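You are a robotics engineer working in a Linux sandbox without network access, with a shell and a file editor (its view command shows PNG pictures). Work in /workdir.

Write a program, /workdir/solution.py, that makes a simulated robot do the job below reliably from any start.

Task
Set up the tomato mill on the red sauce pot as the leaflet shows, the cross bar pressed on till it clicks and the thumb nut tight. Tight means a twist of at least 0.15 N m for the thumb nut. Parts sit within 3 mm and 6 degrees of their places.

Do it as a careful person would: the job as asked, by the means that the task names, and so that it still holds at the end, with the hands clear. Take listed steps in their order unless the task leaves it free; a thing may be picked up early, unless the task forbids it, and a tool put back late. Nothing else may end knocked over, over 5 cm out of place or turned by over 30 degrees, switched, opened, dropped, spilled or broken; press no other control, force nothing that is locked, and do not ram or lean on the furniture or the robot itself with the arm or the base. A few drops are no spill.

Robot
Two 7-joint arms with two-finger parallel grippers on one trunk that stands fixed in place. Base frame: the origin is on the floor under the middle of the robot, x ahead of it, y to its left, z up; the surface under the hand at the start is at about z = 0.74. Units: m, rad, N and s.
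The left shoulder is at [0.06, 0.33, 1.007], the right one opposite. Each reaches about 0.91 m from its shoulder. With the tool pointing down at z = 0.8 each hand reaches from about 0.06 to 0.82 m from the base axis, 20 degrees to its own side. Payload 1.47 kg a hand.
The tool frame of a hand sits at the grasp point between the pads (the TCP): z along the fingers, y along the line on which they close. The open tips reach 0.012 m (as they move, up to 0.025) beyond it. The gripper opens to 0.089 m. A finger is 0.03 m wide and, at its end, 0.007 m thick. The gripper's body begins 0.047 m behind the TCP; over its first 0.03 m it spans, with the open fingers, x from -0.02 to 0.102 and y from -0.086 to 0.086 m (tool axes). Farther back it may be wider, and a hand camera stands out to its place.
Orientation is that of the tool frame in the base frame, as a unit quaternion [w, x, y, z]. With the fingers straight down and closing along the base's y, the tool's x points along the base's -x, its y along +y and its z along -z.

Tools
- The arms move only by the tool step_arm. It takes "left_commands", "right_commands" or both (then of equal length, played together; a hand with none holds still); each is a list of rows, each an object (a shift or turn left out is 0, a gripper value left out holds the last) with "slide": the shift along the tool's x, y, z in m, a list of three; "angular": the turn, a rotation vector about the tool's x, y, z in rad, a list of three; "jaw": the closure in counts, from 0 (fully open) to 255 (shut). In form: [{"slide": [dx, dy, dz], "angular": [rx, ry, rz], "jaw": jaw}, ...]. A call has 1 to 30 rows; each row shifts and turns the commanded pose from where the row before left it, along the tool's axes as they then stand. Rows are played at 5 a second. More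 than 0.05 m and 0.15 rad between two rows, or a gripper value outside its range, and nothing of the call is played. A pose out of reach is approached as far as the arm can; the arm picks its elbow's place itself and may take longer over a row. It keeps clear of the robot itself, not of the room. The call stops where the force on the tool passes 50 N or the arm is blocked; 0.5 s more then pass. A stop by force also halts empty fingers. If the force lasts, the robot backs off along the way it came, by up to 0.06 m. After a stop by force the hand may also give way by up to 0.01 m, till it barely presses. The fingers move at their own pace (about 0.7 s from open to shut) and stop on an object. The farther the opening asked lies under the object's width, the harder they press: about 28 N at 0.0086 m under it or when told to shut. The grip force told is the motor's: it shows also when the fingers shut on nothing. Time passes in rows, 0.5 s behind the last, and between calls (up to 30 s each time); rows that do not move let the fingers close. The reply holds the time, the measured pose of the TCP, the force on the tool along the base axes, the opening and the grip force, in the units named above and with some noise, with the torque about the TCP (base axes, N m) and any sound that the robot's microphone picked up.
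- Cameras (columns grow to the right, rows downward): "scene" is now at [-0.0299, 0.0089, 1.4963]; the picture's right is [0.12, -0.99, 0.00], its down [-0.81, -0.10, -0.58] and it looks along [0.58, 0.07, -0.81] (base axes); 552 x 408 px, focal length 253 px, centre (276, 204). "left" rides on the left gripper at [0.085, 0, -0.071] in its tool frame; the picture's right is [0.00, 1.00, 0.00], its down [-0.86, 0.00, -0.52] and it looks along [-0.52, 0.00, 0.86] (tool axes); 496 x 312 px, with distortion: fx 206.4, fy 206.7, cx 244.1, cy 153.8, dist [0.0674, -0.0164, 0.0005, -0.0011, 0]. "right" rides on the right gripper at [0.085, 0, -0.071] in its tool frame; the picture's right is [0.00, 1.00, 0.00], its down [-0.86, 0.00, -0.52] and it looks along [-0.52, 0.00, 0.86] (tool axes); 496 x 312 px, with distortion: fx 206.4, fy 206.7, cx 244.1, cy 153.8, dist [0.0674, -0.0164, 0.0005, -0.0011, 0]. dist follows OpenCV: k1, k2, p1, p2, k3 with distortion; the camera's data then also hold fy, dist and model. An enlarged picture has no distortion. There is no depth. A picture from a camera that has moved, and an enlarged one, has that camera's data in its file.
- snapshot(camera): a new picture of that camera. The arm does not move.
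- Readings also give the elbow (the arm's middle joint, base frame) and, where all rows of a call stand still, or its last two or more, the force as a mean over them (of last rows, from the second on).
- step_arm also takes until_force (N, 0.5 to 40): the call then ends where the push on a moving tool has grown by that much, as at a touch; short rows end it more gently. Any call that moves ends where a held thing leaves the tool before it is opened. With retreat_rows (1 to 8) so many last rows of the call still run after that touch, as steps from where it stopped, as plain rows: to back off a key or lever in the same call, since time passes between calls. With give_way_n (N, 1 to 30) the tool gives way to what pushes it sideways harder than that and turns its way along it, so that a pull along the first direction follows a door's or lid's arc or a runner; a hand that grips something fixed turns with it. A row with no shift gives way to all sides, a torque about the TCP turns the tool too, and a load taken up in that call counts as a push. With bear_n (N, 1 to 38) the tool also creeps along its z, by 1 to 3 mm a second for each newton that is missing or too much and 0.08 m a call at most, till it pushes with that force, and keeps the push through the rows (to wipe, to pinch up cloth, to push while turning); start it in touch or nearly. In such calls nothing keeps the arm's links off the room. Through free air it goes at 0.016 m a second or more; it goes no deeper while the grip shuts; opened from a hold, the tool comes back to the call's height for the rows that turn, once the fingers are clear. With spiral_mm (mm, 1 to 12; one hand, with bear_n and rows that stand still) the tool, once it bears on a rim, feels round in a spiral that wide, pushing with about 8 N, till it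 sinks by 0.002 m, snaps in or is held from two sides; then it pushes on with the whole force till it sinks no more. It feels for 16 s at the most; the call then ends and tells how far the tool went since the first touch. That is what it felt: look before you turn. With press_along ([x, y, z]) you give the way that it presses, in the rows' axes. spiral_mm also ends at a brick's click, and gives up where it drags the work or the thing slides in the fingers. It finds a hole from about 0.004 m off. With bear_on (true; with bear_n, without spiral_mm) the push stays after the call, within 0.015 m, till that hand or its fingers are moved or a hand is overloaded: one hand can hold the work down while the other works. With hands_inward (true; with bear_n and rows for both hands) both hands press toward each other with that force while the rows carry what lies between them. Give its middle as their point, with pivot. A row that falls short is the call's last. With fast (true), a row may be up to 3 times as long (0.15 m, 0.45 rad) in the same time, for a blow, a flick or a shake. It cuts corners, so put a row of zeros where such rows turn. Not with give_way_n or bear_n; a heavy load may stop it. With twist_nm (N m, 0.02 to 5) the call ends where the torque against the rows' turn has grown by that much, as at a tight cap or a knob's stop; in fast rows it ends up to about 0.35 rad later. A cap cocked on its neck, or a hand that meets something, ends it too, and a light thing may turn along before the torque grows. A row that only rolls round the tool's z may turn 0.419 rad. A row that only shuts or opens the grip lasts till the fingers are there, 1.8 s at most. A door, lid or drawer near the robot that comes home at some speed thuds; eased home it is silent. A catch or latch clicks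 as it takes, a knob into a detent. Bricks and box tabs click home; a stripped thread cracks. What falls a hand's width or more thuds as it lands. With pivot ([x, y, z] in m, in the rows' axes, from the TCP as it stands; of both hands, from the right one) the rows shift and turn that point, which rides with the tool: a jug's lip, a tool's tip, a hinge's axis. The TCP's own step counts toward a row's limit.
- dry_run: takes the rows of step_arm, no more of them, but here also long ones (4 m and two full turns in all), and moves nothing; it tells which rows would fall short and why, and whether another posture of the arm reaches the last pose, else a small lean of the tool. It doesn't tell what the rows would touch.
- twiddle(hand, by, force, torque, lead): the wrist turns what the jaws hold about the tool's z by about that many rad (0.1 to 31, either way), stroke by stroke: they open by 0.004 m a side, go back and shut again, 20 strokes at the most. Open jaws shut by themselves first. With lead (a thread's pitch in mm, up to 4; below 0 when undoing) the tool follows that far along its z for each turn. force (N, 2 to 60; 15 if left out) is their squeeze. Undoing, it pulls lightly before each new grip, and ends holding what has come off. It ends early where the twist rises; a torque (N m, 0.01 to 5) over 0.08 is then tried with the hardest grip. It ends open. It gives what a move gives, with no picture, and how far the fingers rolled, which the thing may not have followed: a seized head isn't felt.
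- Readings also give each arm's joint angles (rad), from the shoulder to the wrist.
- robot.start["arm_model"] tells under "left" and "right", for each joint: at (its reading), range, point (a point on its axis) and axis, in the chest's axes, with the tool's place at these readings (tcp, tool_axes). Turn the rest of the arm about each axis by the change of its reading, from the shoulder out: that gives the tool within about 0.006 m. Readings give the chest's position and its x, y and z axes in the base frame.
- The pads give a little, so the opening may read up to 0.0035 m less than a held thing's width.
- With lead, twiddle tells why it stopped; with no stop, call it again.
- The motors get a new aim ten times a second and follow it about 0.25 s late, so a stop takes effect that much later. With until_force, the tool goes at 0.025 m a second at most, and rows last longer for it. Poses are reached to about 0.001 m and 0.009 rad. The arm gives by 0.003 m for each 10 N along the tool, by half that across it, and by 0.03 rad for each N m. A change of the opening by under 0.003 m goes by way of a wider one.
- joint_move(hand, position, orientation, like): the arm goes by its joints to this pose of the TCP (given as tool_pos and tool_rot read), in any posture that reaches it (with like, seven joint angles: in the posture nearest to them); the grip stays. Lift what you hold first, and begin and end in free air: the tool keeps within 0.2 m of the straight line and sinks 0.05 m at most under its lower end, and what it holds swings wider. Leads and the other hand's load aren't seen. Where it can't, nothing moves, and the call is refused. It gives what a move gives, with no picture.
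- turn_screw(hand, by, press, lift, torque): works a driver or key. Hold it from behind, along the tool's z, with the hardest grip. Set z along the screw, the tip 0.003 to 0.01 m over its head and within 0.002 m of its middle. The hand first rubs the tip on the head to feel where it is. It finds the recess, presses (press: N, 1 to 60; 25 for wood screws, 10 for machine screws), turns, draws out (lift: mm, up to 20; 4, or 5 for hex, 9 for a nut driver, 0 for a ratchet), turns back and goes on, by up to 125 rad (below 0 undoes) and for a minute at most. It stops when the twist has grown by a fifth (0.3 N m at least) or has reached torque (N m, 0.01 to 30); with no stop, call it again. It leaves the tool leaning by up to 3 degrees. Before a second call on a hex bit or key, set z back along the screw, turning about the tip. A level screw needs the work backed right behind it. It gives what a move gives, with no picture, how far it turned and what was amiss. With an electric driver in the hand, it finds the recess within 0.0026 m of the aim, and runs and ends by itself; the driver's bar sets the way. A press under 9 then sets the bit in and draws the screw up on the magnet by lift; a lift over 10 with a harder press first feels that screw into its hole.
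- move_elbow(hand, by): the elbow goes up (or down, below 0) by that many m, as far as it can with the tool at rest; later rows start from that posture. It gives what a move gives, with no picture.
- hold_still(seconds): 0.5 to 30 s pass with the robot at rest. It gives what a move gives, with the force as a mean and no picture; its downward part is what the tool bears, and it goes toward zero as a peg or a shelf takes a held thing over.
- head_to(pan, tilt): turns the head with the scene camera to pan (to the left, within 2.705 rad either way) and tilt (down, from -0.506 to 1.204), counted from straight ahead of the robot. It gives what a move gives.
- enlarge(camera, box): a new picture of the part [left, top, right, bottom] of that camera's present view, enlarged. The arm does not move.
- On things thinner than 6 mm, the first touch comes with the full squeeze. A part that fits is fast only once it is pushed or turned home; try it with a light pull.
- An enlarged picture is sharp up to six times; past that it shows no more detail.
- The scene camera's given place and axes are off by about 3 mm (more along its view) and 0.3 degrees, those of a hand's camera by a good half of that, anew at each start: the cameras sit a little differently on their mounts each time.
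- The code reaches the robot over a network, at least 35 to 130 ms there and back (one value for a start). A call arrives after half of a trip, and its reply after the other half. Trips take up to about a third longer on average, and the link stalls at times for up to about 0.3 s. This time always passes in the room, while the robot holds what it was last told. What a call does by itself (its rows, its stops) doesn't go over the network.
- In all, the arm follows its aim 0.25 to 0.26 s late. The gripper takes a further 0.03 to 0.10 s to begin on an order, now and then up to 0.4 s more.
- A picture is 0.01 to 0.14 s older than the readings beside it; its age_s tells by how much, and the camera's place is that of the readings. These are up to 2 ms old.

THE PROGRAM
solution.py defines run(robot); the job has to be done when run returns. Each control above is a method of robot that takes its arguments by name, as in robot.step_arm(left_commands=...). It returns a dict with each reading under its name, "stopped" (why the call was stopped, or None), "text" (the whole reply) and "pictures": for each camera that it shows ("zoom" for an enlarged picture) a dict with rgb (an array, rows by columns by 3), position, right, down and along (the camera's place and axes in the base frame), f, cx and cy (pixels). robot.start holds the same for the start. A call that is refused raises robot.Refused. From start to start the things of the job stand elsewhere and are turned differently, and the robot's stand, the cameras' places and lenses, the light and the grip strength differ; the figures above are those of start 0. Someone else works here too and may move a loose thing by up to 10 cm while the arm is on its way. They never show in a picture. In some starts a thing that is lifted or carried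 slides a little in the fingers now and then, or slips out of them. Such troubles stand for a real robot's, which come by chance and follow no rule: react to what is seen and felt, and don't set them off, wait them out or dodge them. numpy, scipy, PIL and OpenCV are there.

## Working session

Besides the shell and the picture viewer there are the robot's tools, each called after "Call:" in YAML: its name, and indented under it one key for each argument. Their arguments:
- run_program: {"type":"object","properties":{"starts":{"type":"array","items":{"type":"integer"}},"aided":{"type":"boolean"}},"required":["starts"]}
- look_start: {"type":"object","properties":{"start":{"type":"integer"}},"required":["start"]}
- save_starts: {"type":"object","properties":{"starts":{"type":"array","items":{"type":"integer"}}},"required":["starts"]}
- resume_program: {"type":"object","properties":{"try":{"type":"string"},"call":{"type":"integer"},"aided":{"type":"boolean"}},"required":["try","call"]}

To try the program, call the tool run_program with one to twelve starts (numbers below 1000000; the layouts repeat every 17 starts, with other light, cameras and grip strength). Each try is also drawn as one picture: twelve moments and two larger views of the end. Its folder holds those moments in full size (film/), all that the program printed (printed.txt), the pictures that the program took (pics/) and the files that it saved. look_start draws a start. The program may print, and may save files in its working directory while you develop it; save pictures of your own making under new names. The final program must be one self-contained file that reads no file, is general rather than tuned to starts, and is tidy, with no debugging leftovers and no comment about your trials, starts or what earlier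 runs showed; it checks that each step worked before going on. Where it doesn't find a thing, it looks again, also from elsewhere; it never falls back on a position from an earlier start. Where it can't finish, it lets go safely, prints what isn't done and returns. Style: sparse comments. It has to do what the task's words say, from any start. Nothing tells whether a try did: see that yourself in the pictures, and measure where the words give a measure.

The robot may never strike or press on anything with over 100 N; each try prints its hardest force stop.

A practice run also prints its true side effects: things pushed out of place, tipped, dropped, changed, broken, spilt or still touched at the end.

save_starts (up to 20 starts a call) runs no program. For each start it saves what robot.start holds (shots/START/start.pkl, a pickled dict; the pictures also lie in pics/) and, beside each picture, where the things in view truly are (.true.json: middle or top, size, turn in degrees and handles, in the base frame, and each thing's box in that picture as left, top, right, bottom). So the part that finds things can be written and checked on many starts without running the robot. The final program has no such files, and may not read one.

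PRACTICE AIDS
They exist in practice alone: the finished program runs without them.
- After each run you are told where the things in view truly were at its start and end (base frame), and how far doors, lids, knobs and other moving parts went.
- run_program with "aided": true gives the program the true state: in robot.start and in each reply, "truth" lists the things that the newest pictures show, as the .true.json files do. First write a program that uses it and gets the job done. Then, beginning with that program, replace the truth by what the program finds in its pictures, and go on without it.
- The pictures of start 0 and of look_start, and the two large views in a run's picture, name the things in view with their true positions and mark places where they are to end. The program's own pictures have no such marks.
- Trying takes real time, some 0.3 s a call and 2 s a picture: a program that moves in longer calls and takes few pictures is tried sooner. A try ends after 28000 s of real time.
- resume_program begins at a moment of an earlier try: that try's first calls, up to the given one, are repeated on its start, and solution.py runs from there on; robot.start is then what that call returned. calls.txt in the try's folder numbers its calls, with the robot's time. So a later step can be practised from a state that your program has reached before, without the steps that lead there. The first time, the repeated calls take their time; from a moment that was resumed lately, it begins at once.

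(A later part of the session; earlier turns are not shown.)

```bash
cd /workdir; cat src/30_vision.py src/40_survey.py
```

```text
# ---------------------------------------------------------------- matching shapes to pictures

def hidden(points, faces):
    """Which points lie behind one of the triangles; both are in camera axes."""
    faces = faces[faces[..., 2].min(1) > 0.01]
    u, corners = points[:, :2] / points[:, 2:], faces[..., :2] / faces[..., 2:]
    low, high = corners.min(1), corners.max(1)
    i, j = np.nonzero((u[:, :1] > low[:, 0]) & (u[:, :1] < high[:, 0]) & (u[:, 1:] > low[:, 1]) & (u[:, 1:] < high[:, 1]))
    d = corners[j] - u[i, None]
    share = d[:, [1, 2, 0], 0] * d[:, [2, 0, 1], 1] - d[:, [1, 2, 0], 1] * d[:, [2, 0, 1], 0]
    share /= share.sum(1, keepdims=True) + 1e-18
    covers = (share > -1e-6).all(1) & ((share / faces[j, :, 2]).sum(1) * (points[i, 2] - 0.8 * MM) > 1)
    return np.bincount(i[covers], minlength=len(points)) > 0


class View:
    """An undistorted picture with its camera. mount is the camera's correction, shared by all its pictures."""

    def __init__(self, picture, mount=np.zeros(6), fingers=np.zeros((0, 3, 3))):
        self.rgb, self.mount, self.fingers = picture["rgb"], mount, fingers
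        self.f, self.middle = picture["f"], np.array([picture["cx"], picture["cy"]])
        self.size = np.array(self.rgb.shape[1::-1])
        axes = np.array([picture[key] for key in ("right", "down", "along")]).T
        self.nominal = frame(picture["position"], Rotation.from_matrix(axes).as_matrix())
        lab = cv2.cvtColor(self.rgb.astype(np.float32) / 255, cv2.COLOR_RGB2Lab) * np.float32([1, 1.5, 1.5])
        gy, gx = np.gradient(cv2.GaussianBlur(lab, (0, 0), 0.8), axis=(0, 1))
        self.tensor = np.stack([(gx * gx).sum(2), (gx * gy).sum(2), (gy * gy).sum(2)], -1)
        self.grain = max(4 * np.median(self.tensor[..., 0] + self.tensor[..., 2]), 0.6)
        self.maps = {}

    @property
    def pose(self):
        return self.nominal @ frame(self.mount[:3], rot(self.mount[3:]))

    def pixels(self, local):
        return self.f * local[..., :2] / np.maximum(local[..., 2:], MM) + self.middle

    def project(self, points):
        return self.pixels(place(inv(self.pose), points))

    def on_level(self, pixels, z):
        pose = self.pose
        rays = np.c_[(pixels - self.middle) / self.f, np.ones(len(pixels))] @ pose[:3, :3].T
        return pose[:3, 3] + rays * (z - pose[2, 3]) / rays[:, 2:]

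    def edges(self, shape, T, others=(), cell=4):
        """The visible edge points of a shape at T (in its own frame), and the direction across each in the picture."""
        to_camera = inv(self.pose)
        M = to_camera @ T
        points, across = shape.outline(inv(M)[:3, 3])
        local = place(M, points)
        u = self.pixels(local)
        keep = np.flatnonzero((local[:, 2] > 0.02) & (u > 3).all(1) & (u < self.size - 4).all(1))
        faces = [place(M, shape.faces), place(to_camera, self.fingers)]
        faces += [place(to_camera @ pose, other.faces) for other, pose in others]
        keep = keep[~hidden(local[keep], np.concatenate(faces))]
        keep = keep[np.unique((u[keep] // cell) @ [1, 4096], return_index=True)[1]]
        return points[keep], unit(across[keep] @ M[:2, :3].T)

    def peaks(self, u, across, reach):
        """Offsets and strengths (0 to 1) of the edges that cross each point's normal within reach pixels."""
        steps = np.arange(-np.ceil(reach) - 1, np.ceil(reach) + 1.1, 0.5)
        along = across[:, ::-1] * [1, -1]
        grid = u[:, None, None] + steps[:, None, None] * across[:, None, None] + [[-1.5], [0], [1.5]] * along[:, None, None]
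        samples = cv2.remap(self.tensor, grid.reshape(len(u), -1, 2).astype(np.float32), None, cv2.INTER_LINEAR)
        xx, xy, yy = np.moveaxis(samples.reshape(len(u), -1, 3, 3).mean(2), 2, 0)
        nx, ny = across[:, :1], across[:, 1:]
        energy = xx * nx * nx + 2 * xy * nx * ny + yy * ny * ny
        g = np.sqrt(np.maximum(energy - 4 * (xx + yy - energy), 0))
        a, b, c = g[:, :-2], g[:, 1:-1], g[:, 2:]
        peak = (b > a) & (b >= c)
        return steps[1:-1] + peak * 0.25 * (a - c) / np.minimum(a - 2 * b + c, -1e-6), peak * b * b / (b * b + self.grain)

    def edge_maps(self, blur):
        """For eight directions, how strong an edge of that direction lies within blur pixels."""
        if blur not in self.maps:
            xx, xy, yy = np.moveaxis(self.tensor, 2, 0)
            energy, angle = np.hypot(xx - yy, 2 * xy), np.arctan2(2 * xy, xx - yy)
            disk = cv2.getStructuringElement(cv2.MORPH_ELLIPSE, (2 * blur + 1,) * 2)
            strength = energy / (energy + 3 * self.grain)
            maps = [cv2.dilate(strength * np.maximum(np.cos(angle - np.float32(a)), 0) ** 2, disk) for a in around(8)]
            self.maps[blur] = np.stack([cv2.blur(m, (blur | 1,) * 2) for m in maps])
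        return self.maps[blur]

    def sweep(self, shape, T, shifts, blur, others=()):
        """How well the shape's edges are matched at each shift from T."""
        points, across = self.edges(shape, T, others, 2 * blur)
        if len(points) < 8:
            return np.zeros(len(shifts))
        every = slice(None, None, len(points) // 150 + 1)
        pose = self.pose
        u = self.pixels(place(inv(pose) @ T, points[every]) + (shifts @ pose[:3, :3])[:, None])
        u = np.clip(u + 0.5, 0, self.size - 1).astype(int)
        direction = np.round(bearing(across[every].T) * 8 / np.pi).astype(int) % 8
        return self.edge_maps(blur)[direction, u[..., 1], u[..., 0]].mean(1)


def agreement(views, shape, T, others=()):
    """The share of the shape's edges that the picture bears out, for each view that should show some."""
    shares = []
    for view in views:
        points, across = view.edges(shape, T, others)
        if len(points) >= 8:
            local = place(inv(view.pose) @ T, points)
            slack = np.hypot(0.8, 0.35 * MM * view.f / local[:, 2:])
            offsets, strengths = view.peaks(view.pixels(local), across, 2 * slack.max())
            shares.append((strengths * np.exp(-0.5 * (offsets / slack) ** 2)).max(1).mean())
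    return np.array(shares or [0.0])


def fit(views, shape, start, doubt, others=(), prior=None, axes=np.eye(3), pivot=None, calibrate=False,
        reaches=(3, 1.5, 0.8)):
    """Pulls the shape's edges onto those in the views.

    doubt is how far the pose may be from prior: three shifts and three turns about pivot, along the given axes.
    With calibrate, the mount of the views' camera is fitted too.
    """
    T, prior, mount = start, start if prior is None else prior, views[0].mount
    pivot = shape.centre if pivot is None else pivot
    stiffness = np.zeros((12, 12))
    stiffness[:6, :6] = np.kron(np.eye(2), axes) @ np.diag(np.array(doubt) ** -2.0) @ np.kron(np.eye(2), axes.T)
    stiffness[6:, 6:] = np.diag(np.repeat([1.5 * MM, 0.005], 3) ** -2.0)
    for reach in reaches:
        found = []
        for view in views:
            points, across = view.edges(shape, T, others)
            if len(points):
                local = place(inv(view.pose) @ T, points)
                pixel = np.median(local[:, 2]) / view.f
                window, u = max(2, reach * MM / pixel), view.pixels(local)
                offsets, strengths = view.peaks(u, across, window)
                found.append((view, points, across, (u * across).sum(1)[:, None] + offsets, strengths, window, pixel))
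        for narrowing in (0.7, 0.55, 0.45, 0.35, 0.3):
            centre = place(T, pivot)
            H = stiffness.copy()
            g = stiffness @ np.r_[place(prior, pivot) - centre, rotvec(prior @ inv(T)), -mount]
            for view, points, across, targets, strengths, window, pixel in found:
                pose, world = view.pose, place(T, points)
                local = place(inv(pose), world)
                misses = targets - (view.pixels(local) * across).sum(1)[:, None]
                weights = strengths / (1 + (misses / (window * narrowing)) ** 2) ** 2
                best = np.arange(len(points)), weights.argmax(1)
                slope = np.c_[across, -(across * local[:, :2]).sum(1) / local[:, 2]] * view.f / local[:, 2:]
                pull = slope @ pose[:3, :3].T
                J = np.c_[pull, np.cross(world - centre, pull), -slope * calibrate, np.cross(slope, local) * calibrate]
                w = weights[best] / (2 ** 2 + (0.6 * MM / pixel) ** 2)
                H += (J.T * w) @ J
                g += (J.T * w) @ misses[best]
            step = np.linalg.solve(H, g)
            T = frame(centre + step[:3], rot(step[3:6])) @ shifted(T, -centre)
            if calibrate:
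                mount += step[6:]
    return T


def scan(views, shape, starts, shifts, step, keep=4):
    """The best few of the starting poses, each moved by the shift that suits the views best."""
    distances = [norm(place(starts[0], shape.centre) - view.pose[:3, 3]) for view in views]
    blurs = [int(np.clip(0.6 * step * view.f / d + 0.5, 2, 7)) for view, d in zip(views, distances)]
    trials = []
    for T in starts:
        scores = sum(view.sweep(shape, T, shifts, blur) for view, blur in zip(views, blurs))
        trials.append((scores.max(), shifted(T, shifts[scores.argmax()])))
    return [T for _, T in sorted(trials, key=lambda trial: -trial[0])[:keep]]


# ---------------------------------------------------------------- finding the things on the table

def stitch(whole, tiles):
    """Joins enlarged tiles into one picture, all at the exposure of the whole view."""
    f = tiles[0]["f"]
    sizes = np.array([tile["rgb"].shape[1::-1] for tile in tiles])
    middles = np.array([[tile["cx"], tile["cy"]] for tile in tiles])
    middle = middles.max(0)
    size = tuple(int(n) for n in (sizes + middle - middles).max(0))

    def warped(image, picture):
        scale = f / picture["f"]
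        return cv2.warpAffine(image.astype(np.float32), np.c_[scale * np.eye(2), middle - scale * np.array(
            [picture["cx"], picture["cy"]])], size)

    reference = warped(whole["rgb"], whole)
    total, weights = 0.01 * reference, 0.01
    for tile in tiles:
        inside = np.pad(np.ones(np.subtract(tile["rgb"].shape[:2], 4), np.uint8), 2)
        image, weight = warped(tile["rgb"], tile), warped(cv2.distanceTransform(inside, cv2.DIST_L1, 3), tile)
        gain = np.median(reference[weight > 5] / (image[weight > 5] + 0.5), axis=0)
        total, weights = total + image * gain * weight[..., None], weights + weight[..., None]
    return dict(whole, rgb=np.clip(total / weights, 0, 255).astype(np.uint8), f=f, cx=middle[0], cy=middle[1])


def resting(name, R, height=TABLE):
    """The pose with these axes in which the part's middle is over the origin and its lowest point at that height."""
    shape = SHAPES[name]
    return frame(-(R @ shape.centre) * [1, 1, 0] + Z * (height - (shape.hull @ R[2]).min()), R)


def tipped(tilt, directions=1):
    return [rot(tilt * DEG * heading(a)) for a in around(directions)]


def postures(name, unusual):
    """The turns in which a part may lie on the table: the usual ones, or those after a fall."""
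    if unusual:
        rests, step = {"paddle": (tipped(116, 8), 10), "disc": (tipped(160), 20), "bar": (tipped(90), 3),
                       "crank": (tipped(90, 2) + [rot(155 * DEG * Y)], 8), "nut": (tipped(180), 360)}.get(name, ([], 360))
    elif name in ("spring", "nut"):
        return [np.eye(3)] + [rot(a * Z) @ rot(X * TURN / 4) for a in around(20)]
    else:
        rests = [np.eye(3)] + (tipped(13, 6) if name == "paddle" else [])
        step = dict(pot=6, bowl=3, board=4, disc=360, paddle=24, bar=3, crank=6)[name]
    span = 180 if name == "bar" else 360
    return [rot(a * DEG * Z) @ R for R in rests for a in np.arange(0, span, step)]


def aloft(name, T):
    """Whether a part at T is up on the pot or the mill, not down on the table."""
    return place(T, SHAPES[name].hull)[:, 2].min() > TABLE + 0.04


def settled(name, T):
    """For a part seen at T: the pose to expect, and how freely a fit may shift and turn it from there."""
    hull = SHAPES[name].hull
    heights = place(T, hull)[:, 2]
    if aloft(name, T):
        return T, [0.01, 0.01, 0.004, 0.05, 0.05, 0.3]
    if name not in ("pot", "bowl", "board") and heights.min() > TABLE + 0.005:
        return T, [0.01, 0.01, 0.003, 0.1, 0.1, 0.5]
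    if name == "paddle" or name not in ("pot", "bowl") and np.ptp(heights - hull[:, 2]) > 0.006:
        return shifted(T, (TABLE - heights.min()) * Z), [0.01, 0.01, 0.001, 0.1, 0.1, 0.5]
    return frame([*T[:2, 3], TABLE], rot(bearing(T[:, 0]) * Z)), [0.01, 0.01, 0.0002, 0.003, 0.003, 0.3]


def ramp(values, zero, one):
    return np.clip((values - zero) / (one - zero), 0, 1)


class Overview:
    """A wide view of the table, in which the things are looked for by colour and outline."""

    # A spot on each thing that shows its colour from every side (mm).
    SPOTS = dict(pot=((115, 0, 72), RED), bowl=((165, 0, 70), BLACK), board=((15, 0, 12), BROWN), disc=((0, 0, 3), METAL),
                 paddle=((0, 0, 20), METAL), bar=((20, 0, 8), METAL), crank=((80, 0, 37), RED), nut=((0, 0, 12), BLACK),
                 spring=((0, 0, 16), COILS))

    def __init__(self, view):
        self.view = view
        log = np.log(cv2.GaussianBlur(view.rgb.astype(np.float32), (0, 0), 1) + 4)
        wood = grid(np.linspace(0.3, 0.8, 40), np.linspace(-0.45, 0.45, 40), [TABLE])
        u = view.project(wood)
        log -= np.median(self.read(log, wood[(u > 0).all(1) & (u < view.size).all(1)]), axis=0)
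        self.light, redness, warmth = log.mean(2), log[..., 0] - log[..., 1], log[..., 0] - log[..., 2]
        grey = np.log(view.rgb.astype(np.float32).mean(2) + 50)
        busy = cv2.blur(np.abs(grey - cv2.GaussianBlur(grey, (0, 0), 1.5)), (5, 5))
        busy = cv2.morphologyEx(busy, cv2.MORPH_OPEN, cv2.getStructuringElement(cv2.MORPH_ELLIPSE, (9, 9)))
        self.white = (self.light > 0.05) & (warmth < -0.2)
        self.colours = np.stack([ramp(warmth, -0.07, -0.2) * ramp(self.light, -1.5, -1.1), ramp(redness, 0.35, 0.6),
                                 ramp(self.light, -0.5, -0.95) * ramp(redness, 0.2, 0.1),
                                 ramp(redness, 0.05, 0.15) * ramp(redness, 0.7, 0.5) * ramp(self.light, -0.3, -0.5),
                                 ramp(busy, 0.015, 0.06) * ramp(redness, 0.2, 0.08)], -1)
        self.free = np.ones(self.light.shape, np.uint8)

    def read(self, image, points):
        u = np.clip(self.view.project(points) + 0.5, 0, self.view.size - 1).astype(int)
        return image[u[..., 1], u[..., 0]]

    def claim(self, polygons):
        """Keeps what is seen there from being taken for something else."""
        mask = np.zeros_like(self.free)
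        for corners in np.clip(self.view.project(polygons), -9999, 9999).round().astype(np.int32):
            cv2.fillConvexPoly(mask, cv2.convexHull(corners), 1)
        self.free[cv2.dilate(mask, np.ones((5, 5), np.uint8)) > 0] = 0

    def table(self):
        """The table's front, right and left edge. Beyond each it is darker: there is the floor, or the wall's shadow."""
        def edge(start, way, length, span, least):
            steps = np.arange(0, length, MM)[:, None] * way + start
            profile = np.median(self.read(self.light, steps[:, None] + np.linspace(0, 1, 120)[:, None] * span), axis=1)
            rise = profile[10:] - profile[:-10]
            return steps[rise.argmax() + 5] if rise.max() > least else steps[0]

        return (edge([0.15, -0.4, TABLE], X, 0.2, 0.8 * Y, 0.5)[0], edge([0.32, -0.85, TABLE], Y, 0.45, 0.58 * X, 0.15)[1],
                edge([0.32, 0.85, TABLE], -Y, 0.55, 0.4 * X, 0.3)[1])

    def leaflet(self):
        """The corners of the leaflet, which leans back from its lower edge."""
        mask = cv2.morphologyEx(self.white.astype(np.uint8), cv2.MORPH_OPEN, np.ones((7, 7), np.uint8))
        mask = cv2.morphologyEx(mask, cv2.MORPH_CLOSE, np.ones((9, 9), np.uint8))
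        count, labels, stats, middles = cv2.connectedComponentsWithStats(mask)
        area = stats[:, cv2.CC_STAT_AREA] * (self.view.on_level(middles, TABLE)[:, 0] > 0.75) * (np.arange(count) > 0)
        if area.max() < 3000:
            return None
        points = self.view.on_level(np.argwhere(labels == area.argmax())[:, ::-1], TABLE)
        left, right = (points[(points @ [-1, side, 0]).argmax()] for side in (0.7, -0.7))
        along = unit(left - right)
        left, right, up = left + 0.008 * along, right - 0.008 * along, 0.193 * np.cross(along, Z) + 0.265 * Z
        return np.array([left, right, right + up, left + up]) - 0.006 * X

    def cans(self, table):
        """Columns of points that fill the room of the red-labelled cans at the back."""
        red = cv2.erode((self.colours[..., RED] * self.free > 0.9).astype(np.uint8), np.ones((3, 3), np.uint8))
        points = self.view.on_level(np.argwhere(red)[:, ::-1], TABLE)
        points = np.unique(points[(points[:, 0] > 0.7) & (points[:, 1] > 0.1) & (points[:, 1] < table[2])].round(2), axis=0)
        return points[:, None] + np.arange(0, 0.14, 0.02)[:, None] * Z

    def tint(self, name, T, shifts):
        """How well the colours under the part, shifted from T, are its own."""
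        shape = SHAPES[name]
        groups = [shape.cloud[shape.paints == paint][:24] for paint in range(MIXED)]
        shares = []
        for paint, points in enumerate(groups):
            if len(points):
                spots = place(T, points) + shifts[:, None]
                shares.append(np.where(self.read(self.free, spots), self.read(self.colours[..., paint], spots), 0.35).mean(1))
        return np.mean(shares, axis=0)

    def search(self, name, table, others=(), unusual=False, height=TABLE):
        """The likeliest poses of a part, best first, each with its score."""
        shape, view = SHAPES[name], self.view
        spot, paint = np.array(self.SPOTS[name][0]) * MM, self.SPOTS[name][1]
        likely = cv2.dilate((self.colours[..., paint] * self.free > 0.5).astype(np.uint8), np.ones((3, 3), np.uint8))
        stride = 4 if shape.radius > 0.1 else 3
        pixels = np.argwhere(likely[::stride, ::stride])[:, ::-1] * stride
        trials = []
        for R in postures(name, unusual):
            T = resting(name, R, height)
            shifts = view.on_level(pixels, place(T, spot)[2]) - place(T, spot)
            foot = T[:2, 3] + shifts[:, :2]
            shifts = shifts[(foot > table[:2]).all(1) & (foot < [0.98, table[2] - 0.025]).all(1)]
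            tints = self.tint(name, T, shifts)
            shifts, tints = shifts[tints > 0.45], tints[tints > 0.45]
            cells = (shifts // 0.12) @ [1, 100, 0]
            for cell in np.unique(cells):
                group, tint = shifts[cells == cell], tints[cells == cell]
                trials.append((tint.max(), shifted(T, group.mean(0)), group - group.mean(0), tint))
        scored = []
        for _, T, shifts, tint in sorted(trials, key=lambda trial: -trial[0])[:150 if shape.radius > 0.12 else 400]:
            scores = view.sweep(shape, T, shifts, stride - 1) * tint
            scored.append((scores.max(), shifted(T, shifts[scores.argmax()])))
        found, tried = [], []
        for _, T in sorted(scored, key=lambda entry: -entry[0]):
            middle = place(T, shape.centre)
            if len(tried) < 8 and sum(norm(middle - p) < 0.03 for p in tried) < 4:
                tried.append(middle)
                T, doubt = settled(name, T)
                T = fit([view], shape, T, np.minimum(doubt, [1, 1, 0.001, 1, 1, 1]), reaches=(5, 3, 2))
                share = max(agreement([view], shape, T)[0], agreement([view], shape, T, others)[0] - 0.05)
                found.append((share * self.tint(name, T, np.zeros((1, 3)))[0], T))
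        return sorted(found, key=lambda entry: -entry[0])
```

```bash
cd /workdir; cat src/50_room.py src/60_arm.py
```

```text
# ---------------------------------------------------------------- reach and clearance

OPEN = 0.0889
TIP = 0.0245
PAD = 0.0155
LINK = 0.05
SWIVELS = (0, 0.35, 0.7, 1.0)
CORNERS = grid((0, 1), (0, 1), (0, 1))


def hand_boxes(gap):
    """One half of the gripper as boxes in its tool frame, pad first; the other half is its mirror image in y."""
    g, tip = gap / 2 / MM, 25 - 13 * (gap / OPEN) ** 2.6
    return np.array([[(-15.5, g, tip - 40), (15.5, g + 7.5, tip)], [(-11, g + 5, -25), (11, g + 16, tip - 8)],
                     [(-20, g, -33), (20, g + 32, -20)], [(-20, g, -70), (20, min(g + 51, 87), -33)],
                     [(-37, 0, -150), (37, 53, -45)], [(70, 0, -100), (115, 20, -55)],
                     [(30, 0, -130), (90, 20, -80)], [(-60, 0, -125), (0, 25, -78)]]) * MM


def hand_corners(gap):
    boxes = hand_boxes(gap)
    half = boxes[:, :1] + CORNERS * (boxes[:, 1:] - boxes[:, :1])
    return np.hstack([half, half * [1, -1, 1]])


def hand_gaps(tool, gap, cloud):
    """How near each of the gripper's boxes comes to the points."""
    x, y, z = place(inv(tool), cloud[norm(cloud - place(tool, -0.06 * Z)) < 0.18]).T
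    low, high = hand_boxes(gap).swapaxes(0, 1)[..., None]
    squares = sum((v - v.clip(low[:, i], high[:, i])) ** 2 for i, v in enumerate((x, abs(y), z)))
    return np.sqrt(squares.min(1, initial=1))


def finger_faces(gap):
    sides = np.array([(0, 1, 3, 2), (4, 5, 7, 6), (0, 1, 5, 4), (2, 3, 7, 6), (0, 2, 6, 4), (1, 3, 7, 5)])
    return hand_corners(gap)[:3].reshape(-1, 8, 3)[:, np.vstack([sides[:, :3], sides[:, [0, 2, 3]]])].reshape(-1, 3, 3)


class Chain:
    """The kinematics of one arm, for many postures at once."""

    def __init__(self, start, side):
        model, chest = start["arm_model"][side], np.array(start["chest position"])
        self.zero, self.limits = np.array(model["at"]), np.array(model["range"])
        self.points, self.axes = model["point"] + chest, unit(np.array(model["axis"]))
        self.tool = frame(model["tcp"] + chest, Rotation.from_matrix(np.transpose(model["tool_axes"])).as_matrix())
        self.shoulder = self.points[0]

    def forward(self, q):
        """The tool's poses, and the joints' places and axes."""
        T, points, axes = np.tile(np.eye(4), (len(q), 1, 1)), [], []
        for point, axis, angle in zip(self.points, self.axes, (q - self.zero).T):
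            points.append(T[:, :3, :3] @ point + T[:, :3, 3])
            axes.append(T[:, :3, :3] @ axis)
            R = Rotation.from_rotvec(np.outer(angle, axis)).as_matrix()
            T[:, :3, :3] = T[:, :3, :3] @ R
            T[:, :3, 3] = points[-1] - T[:, :3, :3] @ point
        return T @ self.tool, np.stack(points, 1), np.stack(axes, 1)

    def solve(self, poses, swivel):
        """Joint angles for the poses, with the third joint at swivel, and which of them are good."""
        sense, free = np.sign(self.axes[0, 2]), [0, 1, 3, 4, 5, 6]
        azimuth = bearing((poses[:, :3, 3] - 0.25 * poses[:, :3, 2] - self.shoulder).T)
        roll = np.arctan2(poses[:, 1, 0] + poses[:, 0, 1], poses[:, 0, 0] - poses[:, 1, 1]) - azimuth
        q = np.tile([0, 0.2, swivel, 1.6, 0, 1.2, 0], (len(poses), 1))
        q[:, 0], q[:, 6] = sense * azimuth, -sense * roll
        busy = np.arange(len(poses))
        for _ in range(25):
            T, points, axes = self.forward(q[busy])
            turn = Rotation.from_matrix(poses[busy, :3, :3] @ T[:, :3, :3].swapaxes(1, 2)).as_rotvec()
            miss = np.c_[poses[busy, :3, 3] - T[:, :3, 3], 0.3 * turn]
            J = np.concatenate([np.cross(axes, T[:, None, :3, 3] - points), 0.3 * axes], 2)[:, free]
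            step = np.linalg.solve(J @ J.swapaxes(1, 2) + 1e-4 * np.eye(6), J @ miss[..., None])[..., 0]
            q[busy[:, None], free] += step * 0.5 / np.maximum(abs(step).max(1, keepdims=True), 0.5)
            busy = busy[norm(miss) > 0.3 * MM]
            if not len(busy):
                break
        q[:, 6] = wrap(q[:, 6])
        good = (q > self.limits[:, 0] + 0.08).all(1) & (q < self.limits[:, 1] - 0.08).all(1) & (q[:, 3] > 0.45)
        good[busy] = False
        return q, good

    def links(self, q):
        """The middles of balls of radius LINK that cover the arm, with the housings that stand out from its joints."""
        T, P, A = self.forward(q)
        return np.stack([P[:, 2], *(P[:, 3] - d * A[:, 3] for d in (0, 0.04, 0.08)),
                         *(P[:, 5] - d * A[:, 4] for d in (0, 0.1, 0.15, 0.2)), P[:, 5] - 0.068 * A[:, 5],
                         P[:, 5] - 0.045 * A[:, 5] - 0.06 * A[:, 4],
                         *(P[:, 6] - d * T[:, :3, 2] for d in (0, 0.06, 0.12))], 1)


def strain(gaps, least, ample):
    """A cost that is nothing where the gaps are ample, and prohibitive where one is under the least."""
    return (ramp(gaps, ample, least) ** 2 + (gaps < least) * (100 + (least - gaps) / MM)).sum(-1)


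class Obstacles:
    """The table, the wall on the right and a cloud of points, with the cost of coming near them."""

    LEAST = np.array([1, 1, 3, 4, 4, 4, 4, 4]) * MM
    AMPLE = np.array([5, 6, 15, 20, 20, 20, 20, 20]) * MM

    def __init__(self, wall, cloud):
        self.wall, self.cloud, self.tree = wall, cloud, cKDTree(cloud, 40, balanced_tree=False)

    def gaps(self, points, within=0.1):
        nearest = self.tree.query(points, eps=0.1, distance_upper_bound=within)[0]
        return np.minimum(nearest, np.minimum(points[..., 1] - self.wall, points[..., 2] - TABLE))

    def of_links(self, links):
        gaps = np.minimum(self.gaps(links), links[..., 1] - self.wall - 0.012)
        return strain(gaps.min(-1, keepdims=True) - LINK, 0.005, 0.04)

    def to_hand(self, tool, gap):
        corners = place(tool, hand_corners(gap)).min(1)
        return np.minimum(hand_gaps(tool, gap, self.cloud), np.minimum(corners[:, 1] - self.wall, corners[:, 2] - TABLE))

    def of_hand(self, tool, gap, care=0.0):
        return strain(self.to_hand(tool, gap), self.LEAST + care / 3, self.AMPLE + care)

    def room(self, points, above=TABLE):
        """How far the points are, seen from above, from all that stands higher than that."""
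        return cKDTree(self.cloud[self.cloud[:, 2] > above, :2]).query(points[..., :2])[0]


# ---------------------------------------------------------------- ways to hold the parts

# Where the pads pinch a part, how thick it is there and how far beyond that the tips reach (mm),
# and how much the hand may pitch about the closing line when the part is to be fitted (degrees).
PINCHES = dict(disc=((0, 0, 13), 14, 8, 30), paddle=((0, 0, 82), 9.8, 12, 45), spring=((0, 0, 22), 17, 6.5, 60),
               bar=((0, 0, 4), 24, 3, 0), crank=((8, 0, 6), 22, 4.5, 15), nut=((0, 0, 12), 25.8, 7.5, 30),
               bowl=((87.5, 0, 63), 4.3, 14, 30), pot=((88, 0, 95), 5.3, 14, 30))


def aliases(name, T):
    """The poses that cannot be told from T and matter for the grip."""
    if name in ("spring", "bar"):
        return [T, T @ frame(2 * SHAPES[name].centre[2] * Z, rot(np.pi * Y))]
    return [T]


def pinches(name, T, makeshift):
    """Frames on the part with z along the fingers and y across the pads, each with a cost and the thickness there."""
    spot, width = np.array(PINCHES[name][0]) * MM, PINCHES[name][1] * MM
    level = bearing(T[2]) + around(24)
    straight = frame(spot, pointing(0))
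    if name == "bowl":
        wall = frame(spot, rot(25 * DEG * Y) @ pointing(TURN / 4))
        angles = (28, -28, 180, 45, -45, 150, -150)
        return [(0.5 * (abs(a) > 30), spin(a * DEG) @ wall @ spin(flip), width) for a in angles for flip in around(2)]
    if name == "pot":
        wall = frame(spot, pointing(TURN / 4))
        return [(0, spin(a) @ wall @ spin(flip), width) for a in around(24) if abs(np.sin(a)) > 0.6 for flip in around(2)]
    if name == "bar":
        offsets = (0, 0.03, -0.03, 0.06, -0.06) if makeshift else (0,)
        return [(20 * abs(x), frame(x * X) @ straight @ spin(flip), width) for x in offsets for flip in around(2)]
    if name == "crank":
        knob = [(0.5, frame([0.08, 0, 0.036], pointing(a)), 0.026) for a in level] if makeshift else []
        return [(0.1 * flip, straight @ spin(flip), width) for flip in around(2)] + knob
    drops = (0, 0.003, 0.006) if name == "spring" and lean(T) > 1 else (0,)
    ends = [(4, frame(0.01 * Z) @ spin(a, X), 0.019) for a in (TURN / 4, -TURN / 4)] if name == "nut" and makeshift else []
    return [(50 * drop, spin(a) @ frame(-drop * Z) @ straight, width) for a in level for drop in drops] + ends


def grips(name, T, makeshift=False):
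    """Tool poses for picking up the part at T, each with its cost and the thickness gripped.

    A makeshift grip only has to do for setting the part down elsewhere.
    """
    _, _, reach, most = PINCHES[name]
    floor = place(T, SHAPES[name].hull)[:, 2].min() + 1.8 * MM
    found = []
    for (cost, site, width), pitch in product(pinches(name, T, makeshift), np.arange(-150, 151, 15)):
        P = T @ site @ spin(pitch * DEG, Y)
        down = unit(-P[2, :3] * [1, 0, 1])
        bite = min(reach * MM, P[2, 3] - floor - abs(P[2, 1]) * (width / 2 + 0.012))
        if (makeshift or abs(pitch) <= most) and -P[2, 2] > 0.3 and abs(P[2, 1]) < 0.45 and bite > 1.2 * MM:
            # The pads' lowest corner goes that far under the pinch.
            across = PAD * np.clip(1.2 * down[0], -0.85, 0.85)
            corner = np.array([across, 0, TIP]) + (PAD - abs(across)) * abs(down[0]) * down
            found.append((cost + (pitch / 30) ** 2 + 3 * P[2, 1] ** 2, P @ frame(bite * down - corner), width))
    return found


# ---------------------------------------------------------------- moving an arm

class Arm:
    """One arm with its gripper and camera. aim is the pose last commanded; held is the name of the part it holds."""

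    def __init__(self, robot, readings, side):
        self.robot, self.readings, self.side = robot, readings, side
        self.chain, self.mount = Chain(robot.start, side), np.zeros(6)
        self.camera = robot.start["pictures"][side]
        self.aim = self.pose
        self.eye = inv(self.aim) @ View(self.camera).pose
        self.held, self.grasp, self.taken, self.width, self.snapped = None, None, None, 0, False

    def read(self, key):
        return np.array(self.readings[self.side + "_" + key])

    @property
    def pose(self):
        return frame(self.read("tool_pos"), Rotation.from_quat(np.roll(self.read("tool_rot"), -1)).as_matrix())

    @property
    def gap(self):
        return max(float(self.read("finger_gap")), 0.0)

    def call(self, control, **arguments):
        reply = getattr(self.robot, control)(**arguments)
        self.readings.update(reply)
        self.snapped |= "snap" in reply["text"] or "click" in reply["text"]
        if reply["stopped"]:
            self.aim = self.pose
        if self.held and (self.gap < 0.4 * self.width or "left the tool" in str(reply["stopped"])):
            name, self.held = self.held, None
            raise Setback(f"the {name} slipped out of the hand")
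        return reply

    def play(self, rows, **guards):
        """Plays rows; tells whether the last of them was reached."""
        for first in range(0, len(rows), 30):
            if self.call("step_arm", **{self.side + "_commands": rows[first:first + 30]}, **guards)["stopped"]:
                return False
        return True

    def slide(self, goal, step=0.02, still=1, **guards):
        """Moves the tool straight to goal; tells whether it got there."""
        way, turn = goal[:3, 3] - self.aim[:3, 3], rotvec(inv(self.aim) @ goal)
        count = int(max(norm(way) / step, norm(turn) / 0.12)) + 1
        rows = [dict(slide=(way @ self.aim[:3, :3] @ rot(turn * i / count) / count).tolist(), angular=(turn / count).tolist())
                for i in range(count)]
        self.aim = goal
        return self.play(rows + [{}] * still, **guards)

    def shift(self, way, **options):
        return self.slide(shifted(self.aim, way), **options)

    def steer(self, spot):
        """Brings the tool over spot, by its readings."""
        for _ in range(3):
            self.shift(0.8 * (spot - self.pose[:3, 3]) * [1, 1, 0], still=2)
            if norm((spot - self.pose[:3, 3])[:2]) < 0.35 * MM:
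                break

    def swing(self, goal, q, splits=3):
        """Moves to goal by the joints, into the posture q. A wide or refused move is made in two halves."""
        now = self.read("joint angles")
        if not splits or abs(q - now).max() < (1.6 if self.held else 3):
            try:
                quaternion = np.roll(Rotation.from_matrix(goal[:3, :3]).as_quat(), 1)
                self.aim, before = goal, self.aim
                self.call("joint_move", hand=self.side, position=goal[:3, 3].tolist(), orientation=quaternion.tolist(),
                          like=q.tolist())
                if norm((self.pose - goal)[:3, 3]) < 0.008 and norm(rotvec(inv(self.pose) @ goal)) < 0.06:
                    return
                self.aim, splits = self.pose, 0
            except self.robot.Refused:
                self.aim = before
        if not splits:
            raise Setback(f"the {self.side} arm did not get where it was sent")
        middle = (now + q) / 2
        self.swing(self.chain.forward(middle[None])[0][0], middle, splits - 1)
        self.swing(goal, q, splits - 1)

    def open(self, gap):
        self.held = None
        if abs(gap - self.gap) > 1.5 * MM or self.read("grasp_force") > 5:
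            self.play([dict(jaw=int(np.clip(255 * (1 - gap / OPEN), 0, 255))), {}])

    def shut(self):
        self.play([dict(jaw=255), {}])

    def photo(self, points, margin):
        """An enlarged view of the points and that much round them."""
        camera, local = self.camera, place(inv(self.pose @ self.eye), points)
        size = np.array(camera["rgb"].shape[1::-1])
        u = (local[:, :2] / np.maximum(local[:, 2:], 0.02)).clip(-1.3, 1.3)
        u = u * (1 + 0.05 * (u * u).sum(1, keepdims=True)) * camera["f"] + [camera["cx"], camera["cy"]]
        border = margin * camera["f"] / max(np.median(local[:, 2]), 0.05)
        low, high = (u.min(0) - border).clip(0, size), (u.max(0) + border).clip(0, size)
        box = size * np.clip(((high - low) / size).max(), 0.17, 1)
        low = ((low + high - box) / 2).clip(0, size - box)
        picture = self.robot.enlarge(camera=self.side, box=[int(n) for n in (*low, *(low + box))])["pictures"]["zoom"]
        return View(picture, self.mount, place(self.pose, finger_faces(self.gap)))

    def load(self):
        """Points of the held part in the tool frame."""
        hull = SHAPES[self.held].hull
        return place(self.grasp, hull[::len(hull) // 400 + 1])

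    def outline(self):
        """Points on the arm and its hand, for the other arm to keep off."""
        balls = self.chain.links(self.read("joint angles")[None])[0]
        directions = unit(grid((-1, 0, 1), (-1, 0, 1), (-1, 0, 1)))
        corners = place(self.pose, hand_corners(self.gap)).reshape(-1, 3)
        return np.vstack([(balls[:, None] + LINK * directions).reshape(-1, 3), corners])

    def choose(self, options, obstacles, count=1, care=0.0):
        """Ranks options of (cost, tool poses, finger gap) by reach and clearance.

        Gives the best of them as (cost, index, joint angles at the first pose).
        """
        if not options:
            return []
        poses = np.array([option[1] for option in options])
        costs, postures = np.full(len(poses), np.inf), np.zeros((len(poses), 7))
        for swivel in SWIVELS if self.side == "right" else SWIVELS[:1]:
            q, good = self.chain.solve(poses.reshape(-1, 4, 4), swivel)
            cost = np.full(len(q), np.inf)
            cost[good] = obstacles.of_links(self.chain.links(q[good])) + 0.5 * ramp(q[good, 3], 0.7, 0.45)
            q = q.reshape(len(poses), -1, 7)
            cost = cost.reshape(len(poses), -1).max(1) + 0.2 * swivel + 100 * (np.ptp(q[..., 6], axis=1) > 2)
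            cost += 0.05 * norm(q[:, 0] - self.read("joint angles"))
            postures[cost < costs], costs = q[cost < costs, 0], np.minimum(cost, costs)
        costs += [option[0] for option in options]
        ranked = []
        for i in np.argsort(costs):
            if costs[i] > (ranked[count - 1][0] if len(ranked) >= count else 50):
                break
            cost = costs[i] + max(obstacles.of_hand(pose, options[i][2], care) for pose in poses[i])
            if cost < 50:
                ranked = sorted(ranked + [(cost, i, postures[i])], key=lambda entry: entry[0])
        return ranked[:count]

    def hazard(self, postures, ends, obstacles):
        """The cost of passing through each posture; the farther it is from both ends of the way, the more room it needs."""
        tools = self.chain.forward(postures)[0]
        gaps = np.array([obstacles.to_hand(T, self.gap).min() for T in tools])
        if self.held:
            gaps = np.minimum(gaps, obstacles.gaps(np.array([place(T, self.load()) for T in tools]), 0.055).min(1) - 2 * MM)
        room = np.minimum(0.12 * norm(postures[:, None] - ends).min(1), 0.032)
        return 3 * (room / np.maximum(gaps, MM) - 0.6).clip(0) ** 2 + obstacles.of_links(self.chain.links(postures))

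    def detours(self, T, swivel, wall):
        """Poses beside and over T by which to leave or approach it, each with its posture."""
        beside = T[:3, 3] + np.vstack([0 * Z, -0.06 * T[:3, 2], 0.06 * heading(around(6)) + 0.01 * Z])
        spots = [beside[1:]]
        for height in (0.95, 1.01, 1.08):
            raised = np.maximum(beside, [0, wall + 0.08 + 1.5 * (height - 0.95), height])
            out = (raised - 0.25 * T[:3, 2] - self.chain.shoulder) * [1, 1, 0]
            spots.append(raised - unit(out) * (norm(out) - 0.67 + 0.6 * (height - 0.95)).clip(0)[:, None])
        poses = np.array([frame(p, T[:3, :3]) for p in np.unique(np.vstack(spots).round(2), axis=0)])
        q, good = self.chain.solve(poses, swivel)
        return list(zip(poses[good], q[good]))

    def route(self, goal, q, obstacles):
        """The cost and the stops of the best way to goal. A leg is checked only once it is part of the most promising way."""
        now = self.read("joint angles")
        stops = [(self.aim, now), (goal, q)]
        stops += self.detours(self.aim, now[2], obstacles.wall) + self.detours(goal, q[2], obstacles.wall)
        postures = np.array([stop[1] for stop in stops])
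        hazards = np.r_[0, 0, self.hazard(postures[2:], postures[:2], obstacles)]
        lengths = norm(postures[:, None] - postures)
        costs, checked = 0.4 + 0.1 * lengths + np.maximum(hazards[:, None], hazards), np.eye(len(stops), dtype=bool)
        while True:
            hopes = np.where(checked, costs, (1.2 * costs + 0.2) * (checked.sum() < 400))
            totals, onward = dijkstra(hopes, indices=1, return_predecessors=True)
            path = [0]
            while path[-1] != 1:
                path.append(onward[path[-1]])
            legs = [leg for leg in zip(path, path[1:]) if not checked[leg]]
            if not legs:
                return totals[0], [stops[i] for i in path[1:]]
            for i, j in legs:
                way = np.linspace(postures[i], postures[j], int(lengths[i, j] / 0.05) + 3)[1:-1]
                hazard = self.hazard(way, postures[:2], obstacles).max()
                costs[i, j] = costs[j, i] = max(costs[i, j], 0.4 + 0.1 * lengths[i, j] + hazard)
                checked[i, j] = checked[j, i] = True

    def travel(self, goal, q, obstacles):
        for stop in self.route(goal, q, obstacles)[1]:
            self.swing(*stop)
```

```bash
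cd /workdir; cat src/70_scene.py
```

```text
# ---------------------------------------------------------------- knowing where things are

SEEN = 0.25
HOOKED = 0.064
PARKED = dict(left=frame([0.30, 0.42, 1.28], pointing(0.2)), right=frame([0.30, -0.31, 1.30], pointing(0.1)))


def turned(name, T):
    """The pose T, and those turned a little from it about the upright."""
    step = min(0.004 / SHAPES[name].radius, 0.1)
    angles = [0] if name in ("disc", "nut", "spring") else spread(max(4 * step, 0.22), step)
    return [frame(T[:3, 3], rot(a * Z) @ T[:3, :3]) for a in angles]


def likely_poses(name, T):
    """The poses to try for a part that was seen only roughly at T."""
    centre, poses = SHAPES[name].centre, turned(name, T)
    if aloft(name, T):
        turns = [R @ T[:3, :3] for tilt in (6, 14, 25) for R in tipped(tilt, 8)]
        return poses + [frame(place(T, centre) - R @ centre, R) for R in turns]
    turns = [P[:3, :3] for P in poses] + (postures(name, False) if name in ("pot", "paddle", "spring", "nut") else [])
    return [shifted(resting(name, R), place(T, centre) * [1, 1, 0]) for R in turns]


class Scene:
    """The poses of the things, and the ways to look at them."""

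    def __init__(self, robot):
        self.robot, self.readings = robot, dict(robot.start)
        self.left, self.right = Arm(robot, self.readings, "left"), Arm(robot, self.readings, "right")
        self.things, self.fitted = {}, []
        self.table, self.wall, self.fixtures, self.backdrop = None, None, np.array([[1.1, 0, 1.0]]), []

    def obstacles(self, without=None, beside=None):
        clouds = [place(T, SHAPES[name].hull) for name, T in self.things.items() if name != without]
        return Obstacles(self.wall, np.vstack([self.fixtures] + clouds + ([beside.outline()] if beside else [])))

    def neighbours(self, name, T):
        """The things that may hide some of a part at T."""
        middle = place(T, SHAPES[name].centre)
        shapes = [(SHAPES[other], pose) for other, pose in self.things.items() if other != name]
        return [(shape, pose) for shape, pose in shapes
                if norm(place(pose, shape.centre) - middle) < shape.radius + SHAPES[name].radius + 0.02]

    def park(self, arm):
        goal = PARKED[arm.side]
        if norm((arm.pose - goal)[:3, 3]) < 0.01:
            return
        q = arm.chain.solve(goal[None], 0)[0][0]
        if self.wall is not None:
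            return arm.travel(goal, q, self.obstacles())
        if arm.aim[1, 3] < -0.3:
            arm.shift([0, -0.29 - arm.aim[1, 3], 0.05], step=0.04)
        arm.swing(goal, q)

    def use(self, arm):
        self.park(self.left if arm is self.right else self.right)

    def overview(self, camera, whole, low, high, width):
        """That part of the camera's picture, put together from enlarged tiles."""
        size = np.array(whole["rgb"].shape[1::-1])
        low, high, tile = np.maximum(low, 0), np.minimum(high, size), width * size / size[0]
        corners = grid(*(np.linspace(a, b - t, int(np.ceil((b - a) / t))) for a, b, t in zip(low, high, tile)))
        tiles = [self.robot.enlarge(camera=camera, box=[int(n) for n in (*c, *(c + tile))])["pictures"]["zoom"] for c in corners]
        return stitch(whole, tiles)

    def from_head(self):
        self.park(self.left)
        self.park(self.right)
        self.robot.head_to(pan=0.0, tilt=0.93)
        whole = self.robot.snapshot(camera="scene")["pictures"]["scene"]
        u = View(whole).project(grid((0.25, 0.9), (-0.68, 0.55), (TABLE, TABLE + 0.12)))
        return Overview(View(self.overview("scene", whole, u.min(0), u.max(0), 0.6 * whole["f"])))

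    def from_hand(self, arm, spot):
        self.station(arm, spot, 0.36, [])
        size = np.array(arm.camera["rgb"].shape[1::-1])
        whole = self.robot.enlarge(camera=arm.side, box=[0, 0, *size.tolist()])["pictures"]["zoom"]
        picture = self.overview(arm.side, whole, size * [0.1, 0], size * [0.9, 0.85], 0.45 * size[0])
        return Overview(View(picture, arm.mount, place(arm.pose, finger_faces(arm.gap))))

    def survey(self):
        """Finds the table, the wall, what stands at the back, and roughly all the parts."""
        overview = self.from_head()
        self.table, leaflet = overview.table(), overview.leaflet()
        self.wall = self.table[1] - 0.013
        if leaflet is not None:
            sheet = resample(np.array([leaflet[:2], leaflet[:1:-1]]), 0.01)
            self.fixtures = resample(sheet.swapaxes(0, 1), 0.01).reshape(-1, 3)
            self.backdrop.append(leaflet[None])
            overview.claim(leaflet[None])
        for name in overview.SPOTS:
            found = overview.search(name, self.table, [(SHAPES[other], T) for other, T in self.things.items()])
            if found:
                self.things[name] = found[0][1]
                if name not in ("board", "bar"):
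                    overview.claim(place(found[0][1], SHAPES[name].faces))
            if name == "bowl":
                cans = overview.cans(self.table)
                self.fixtures = np.vstack([self.fixtures, cans.reshape(-1, 3)])
                self.backdrop.append(np.hstack([cans + 0.015 * Y, cans - 0.015 * Y]))
                overview.claim(self.backdrop[-1])

    def sightings(self, overview, name):
        """Up to three different places where the part may be, the likeliest first."""
        others = [(SHAPES[other], T) for other, T in self.things.items() if other != name]
        for polygons in self.backdrop:
            overview.claim(polygons)
        for other, T in self.things.items():
            if other not in (name, "board", "bar"):
                overview.claim(place(T, SHAPES[other].faces))
        height = TABLE + HOOKED * (name in self.fitted)
        found = [entry for unusual in (False, True) for entry in overview.search(name, self.table, others, unusual, height)]
        found, places = sorted(found, key=lambda entry: -entry[0]), []
        for score, T in found:
            middle = place(T, SHAPES[name].centre)
            fresh = all(norm(middle - place(P, SHAPES[name].centre)) > 0.02 or abs(lean(P) - lean(T)) > 1 for P in places)
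            if fresh and score > max(0.15, 0.6 * found[0][0]):
                places.append(T)
        return places[:3]

    def guesses(self, arm, name):
        """Where to look for a part: where it last was, then wherever wide views from the head or the hand suggest."""
        if name in self.things:
            yield self.things[name]
        self.things.pop(name, None)
        yield from self.sightings(self.from_head(), name)
        sides = (0.35, 0.1) if arm is self.left else (self.wall + 0.2, self.wall + 0.45)
        for y, x in product(sides, (0.7, 0.42)):
            self.things.pop(name, None)
            yield from self.sightings(self.from_hand(arm, np.array([x, y, TABLE])), name)
        self.things.pop(name, None)

    def station(self, arm, spot, distance, earlier, slant=0.0):
        """Brings the hand's camera to look at spot from that far, and from another side than in the earlier views."""
        obstacles, options = self.obstacles(arm.held), []
        outward = bearing(spot - arm.chain.shoulder)
        leans = [np.eye(3)] + [rot(tilt * DEG * np.cross(heading(outward + side), Z))
                               for tilt in (20, 40) for side in (0, -0.7, 0.7, np.pi)] + [rot(np.cross(heading(outward), Z))]
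        for R, yaw, farther in product(leans, around(12), (0, 0.05)):
            R = R @ pointing(yaw)
            ray = R @ rot(-26 * DEG * Y) @ Z
            P = frame(spot - (distance + farther) * ray - R @ arm.eye[:3, 3], R)
            alike = sum(ramp(np.arccos(np.clip(ray @ unit(spot - view.pose[:3, 3]), -1, 1)), 0.65, 0.1)
                        + 0.3 * max(R[:, 1] @ view.pose[:3, 0], 0) for view in earlier)
            blocked = obstacles.tree.query(spot - np.arange(0.04, distance, 0.01)[:, None] * ray)[0].min() < 0.008
            options.append((1.5 * alike + blocked + 6 * farther + (2 + 4 * slant) * abs(np.cos(slant) + ray[2]), [P], arm.gap))
        ranked = arm.choose(options, obstacles, care=0.02)
        if not ranked:
            raise Setback("no place from which to look")
        arm.travel(options[ranked[0][1]][1][0], ranked[0][2], obstacles)

    def photograph(self, arm, names, margin):
        """Views of each of the parts from several sides; more of them while the camera has yet to be calibrated."""
        shape, T, views = SHAPES[names[0]], self.things[names[0]], {name: [] for name in names}
        spot = place(T, shape.centre)
        if aloft(names[0], T):
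            spot = T[:3, 3] * [1, 1, 0] + (TABLE + 0.15) * Z
        slant = 55 * DEG if names[0] == "pot" and self.fitted else 0
        for _ in range(3 if slant else 2 if arm.mount.any() else 4):
            self.station(arm, spot, 0.18 + 0.6 * shape.radius, views[names[0]], slant)
            for name in names:
                views[name].append(arm.photo(place(self.things[name], SHAPES[name].hull), margin))
        return views

    def match(self, arm, name, views, starts, shifts, step):
        """Takes the best match in the views for the part's pose, if all of them bear it out."""
        shape, others = SHAPES[name], self.neighbours(name, starts[0])
        fits = []
        for T in scan(views, shape, starts, shifts, step):
            T = fit(views, shape, T, [0.01, 0.01, 0.004, 0.05, 0.05, 0.3], others, reaches=(5, 3, 1.5))
            fits.append(fit(views, shape, *settled(name, T), others, reaches=(2, 1.5, 0.8)))
        T = max(fits, key=lambda pose: agreement(views, shape, pose, others).sum())
        calibrating = not arm.mount.any()
        if calibrating:
            level = frame([*T[:2, 3], TABLE + HOOKED * aloft(name, T)], rot(bearing(T[:, 0]) * Z))
            T = fit(views, shape, level, [0.01, 0.01, 0.0002, 0.003, 0.003, 0.2], others, calibrate=True,
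                    reaches=(4, 3, 2, 1.5, 1, 0.8))
        shares = agreement(views, shape, T, others)
        if len(shares) < 2 or shares.mean() < 1.3 * SEEN or shares.min() < 0.8 * SEEN:
            arm.mount *= not calibrating
            raise Setback(f"the {name} is not where it was expected")
        self.things[name] = T

    def locate(self, arm, name):
        """Finds a part that lies about; gives the close views of it."""
        self.use(arm)
        span = 0.03 if SHAPES[name].radius < 0.03 else 0.021
        shifts = grid(spread(span, 0.003), spread(span, 0.003), [0] if name == "pot" else [0, 0.004, 0.008, 0.012])
        for guess in self.guesses(arm, name):
            self.things[name] = guess
            try:
                views = self.photograph(arm, [name], span + 0.006)[name]
                self.match(arm, name, views, likely_poses(name, guess), shifts, 0.003)
                return views
            except Setback as setback:
                print(f"{setback}: looking further")
        raise Setback(f"the {name} is nowhere to be seen")

    def inspect(self, arm, *names):
        """Measures parts whose places are nearly known; gives the views of the last."""
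        self.use(arm)
        views = self.photograph(arm, names, 0.012)
        shifts = grid(spread(0.008, 0.002), spread(0.008, 0.002), spread(0.006, 0.003))
        for name in names:
            self.match(arm, name, views[name], turned(name, self.things[name]), shifts, 0.002)
        return views[names[-1]]

    def look_in_hand(self, arm):
        """Measures how the held part sits between the fingers, where it can sink and swing but hardly shift sideways."""
        shape, tool = SHAPES[arm.held], arm.pose
        believed, across = tool @ arm.grasp, tool[:3, 1]
        level = unit(np.cross(across, Z))
        pinch = frame(place(tool, (TIP - 0.008) * Z), np.c_[level, across, np.cross(level, across)])
        views, others = [arm.photo(place(believed, shape.hull), 0.012)], self.neighbours(arm.held, believed)
        about = dict(others=others, axes=pinch[:3, :3], pivot=(inv(believed) @ pinch)[:3, 3])
        side, sway, sag = np.clip(0.01 * shape.radius, 0.15 * MM, MM), min(shape.radius, 0.04), 0.01
        turns, shifts = grid([0], spread(0.25, min(0.002 / shape.radius, 0.08)), [0]), grid([0], [0], spread(0.024, 0.0015))
        if arm.held == "bowl":
            sag, turns, shifts = 0.06, grid(*[spread(0.08, 0.04)] * 3), grid([0], [0], spread(0.009, 0.003))
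        best = fit(views, shape, believed, [side, 0.4 * MM, MM, sag, sway, sag], **about)
        share = agreement(views, shape, best, others)[0]
        starts = [pinch @ frame(R=rot(turn)) @ inv(pinch) @ believed for turn in turns]
        for T in scan(views, shape, starts, shifts @ pinch[:3, :3].T, norm(shifts[1] - shifts[0]), 5):
            T = fit(views, shape, T, [side, 0.4 * MM, 3 * MM, sag, 2 * sway, sag], reaches=(4, 3, 1.5, 0.8), **about)
            change = 5 * norm(place(T, about["pivot"]) - pinch[:3, 3]) + 0.01 / shape.radius * norm(rotvec(T @ inv(believed)))
            rival = agreement(views, shape, T, others)[0] - 0.03 - change
            if rival > share:
                best, share = T, rival
        if arm.held == "bowl":
            slips = spread(0.22, 0.015)
            best = best @ spin(max(slips, key=lambda a: agreement(views, shape, best @ spin(a), others)[0] - 0.1 * abs(a)))
        if share < 0.8 * SEEN:
            raise Setback(f"the {arm.held} does not sit well in the hand")
        arm.grasp = inv(tool) @ best
```

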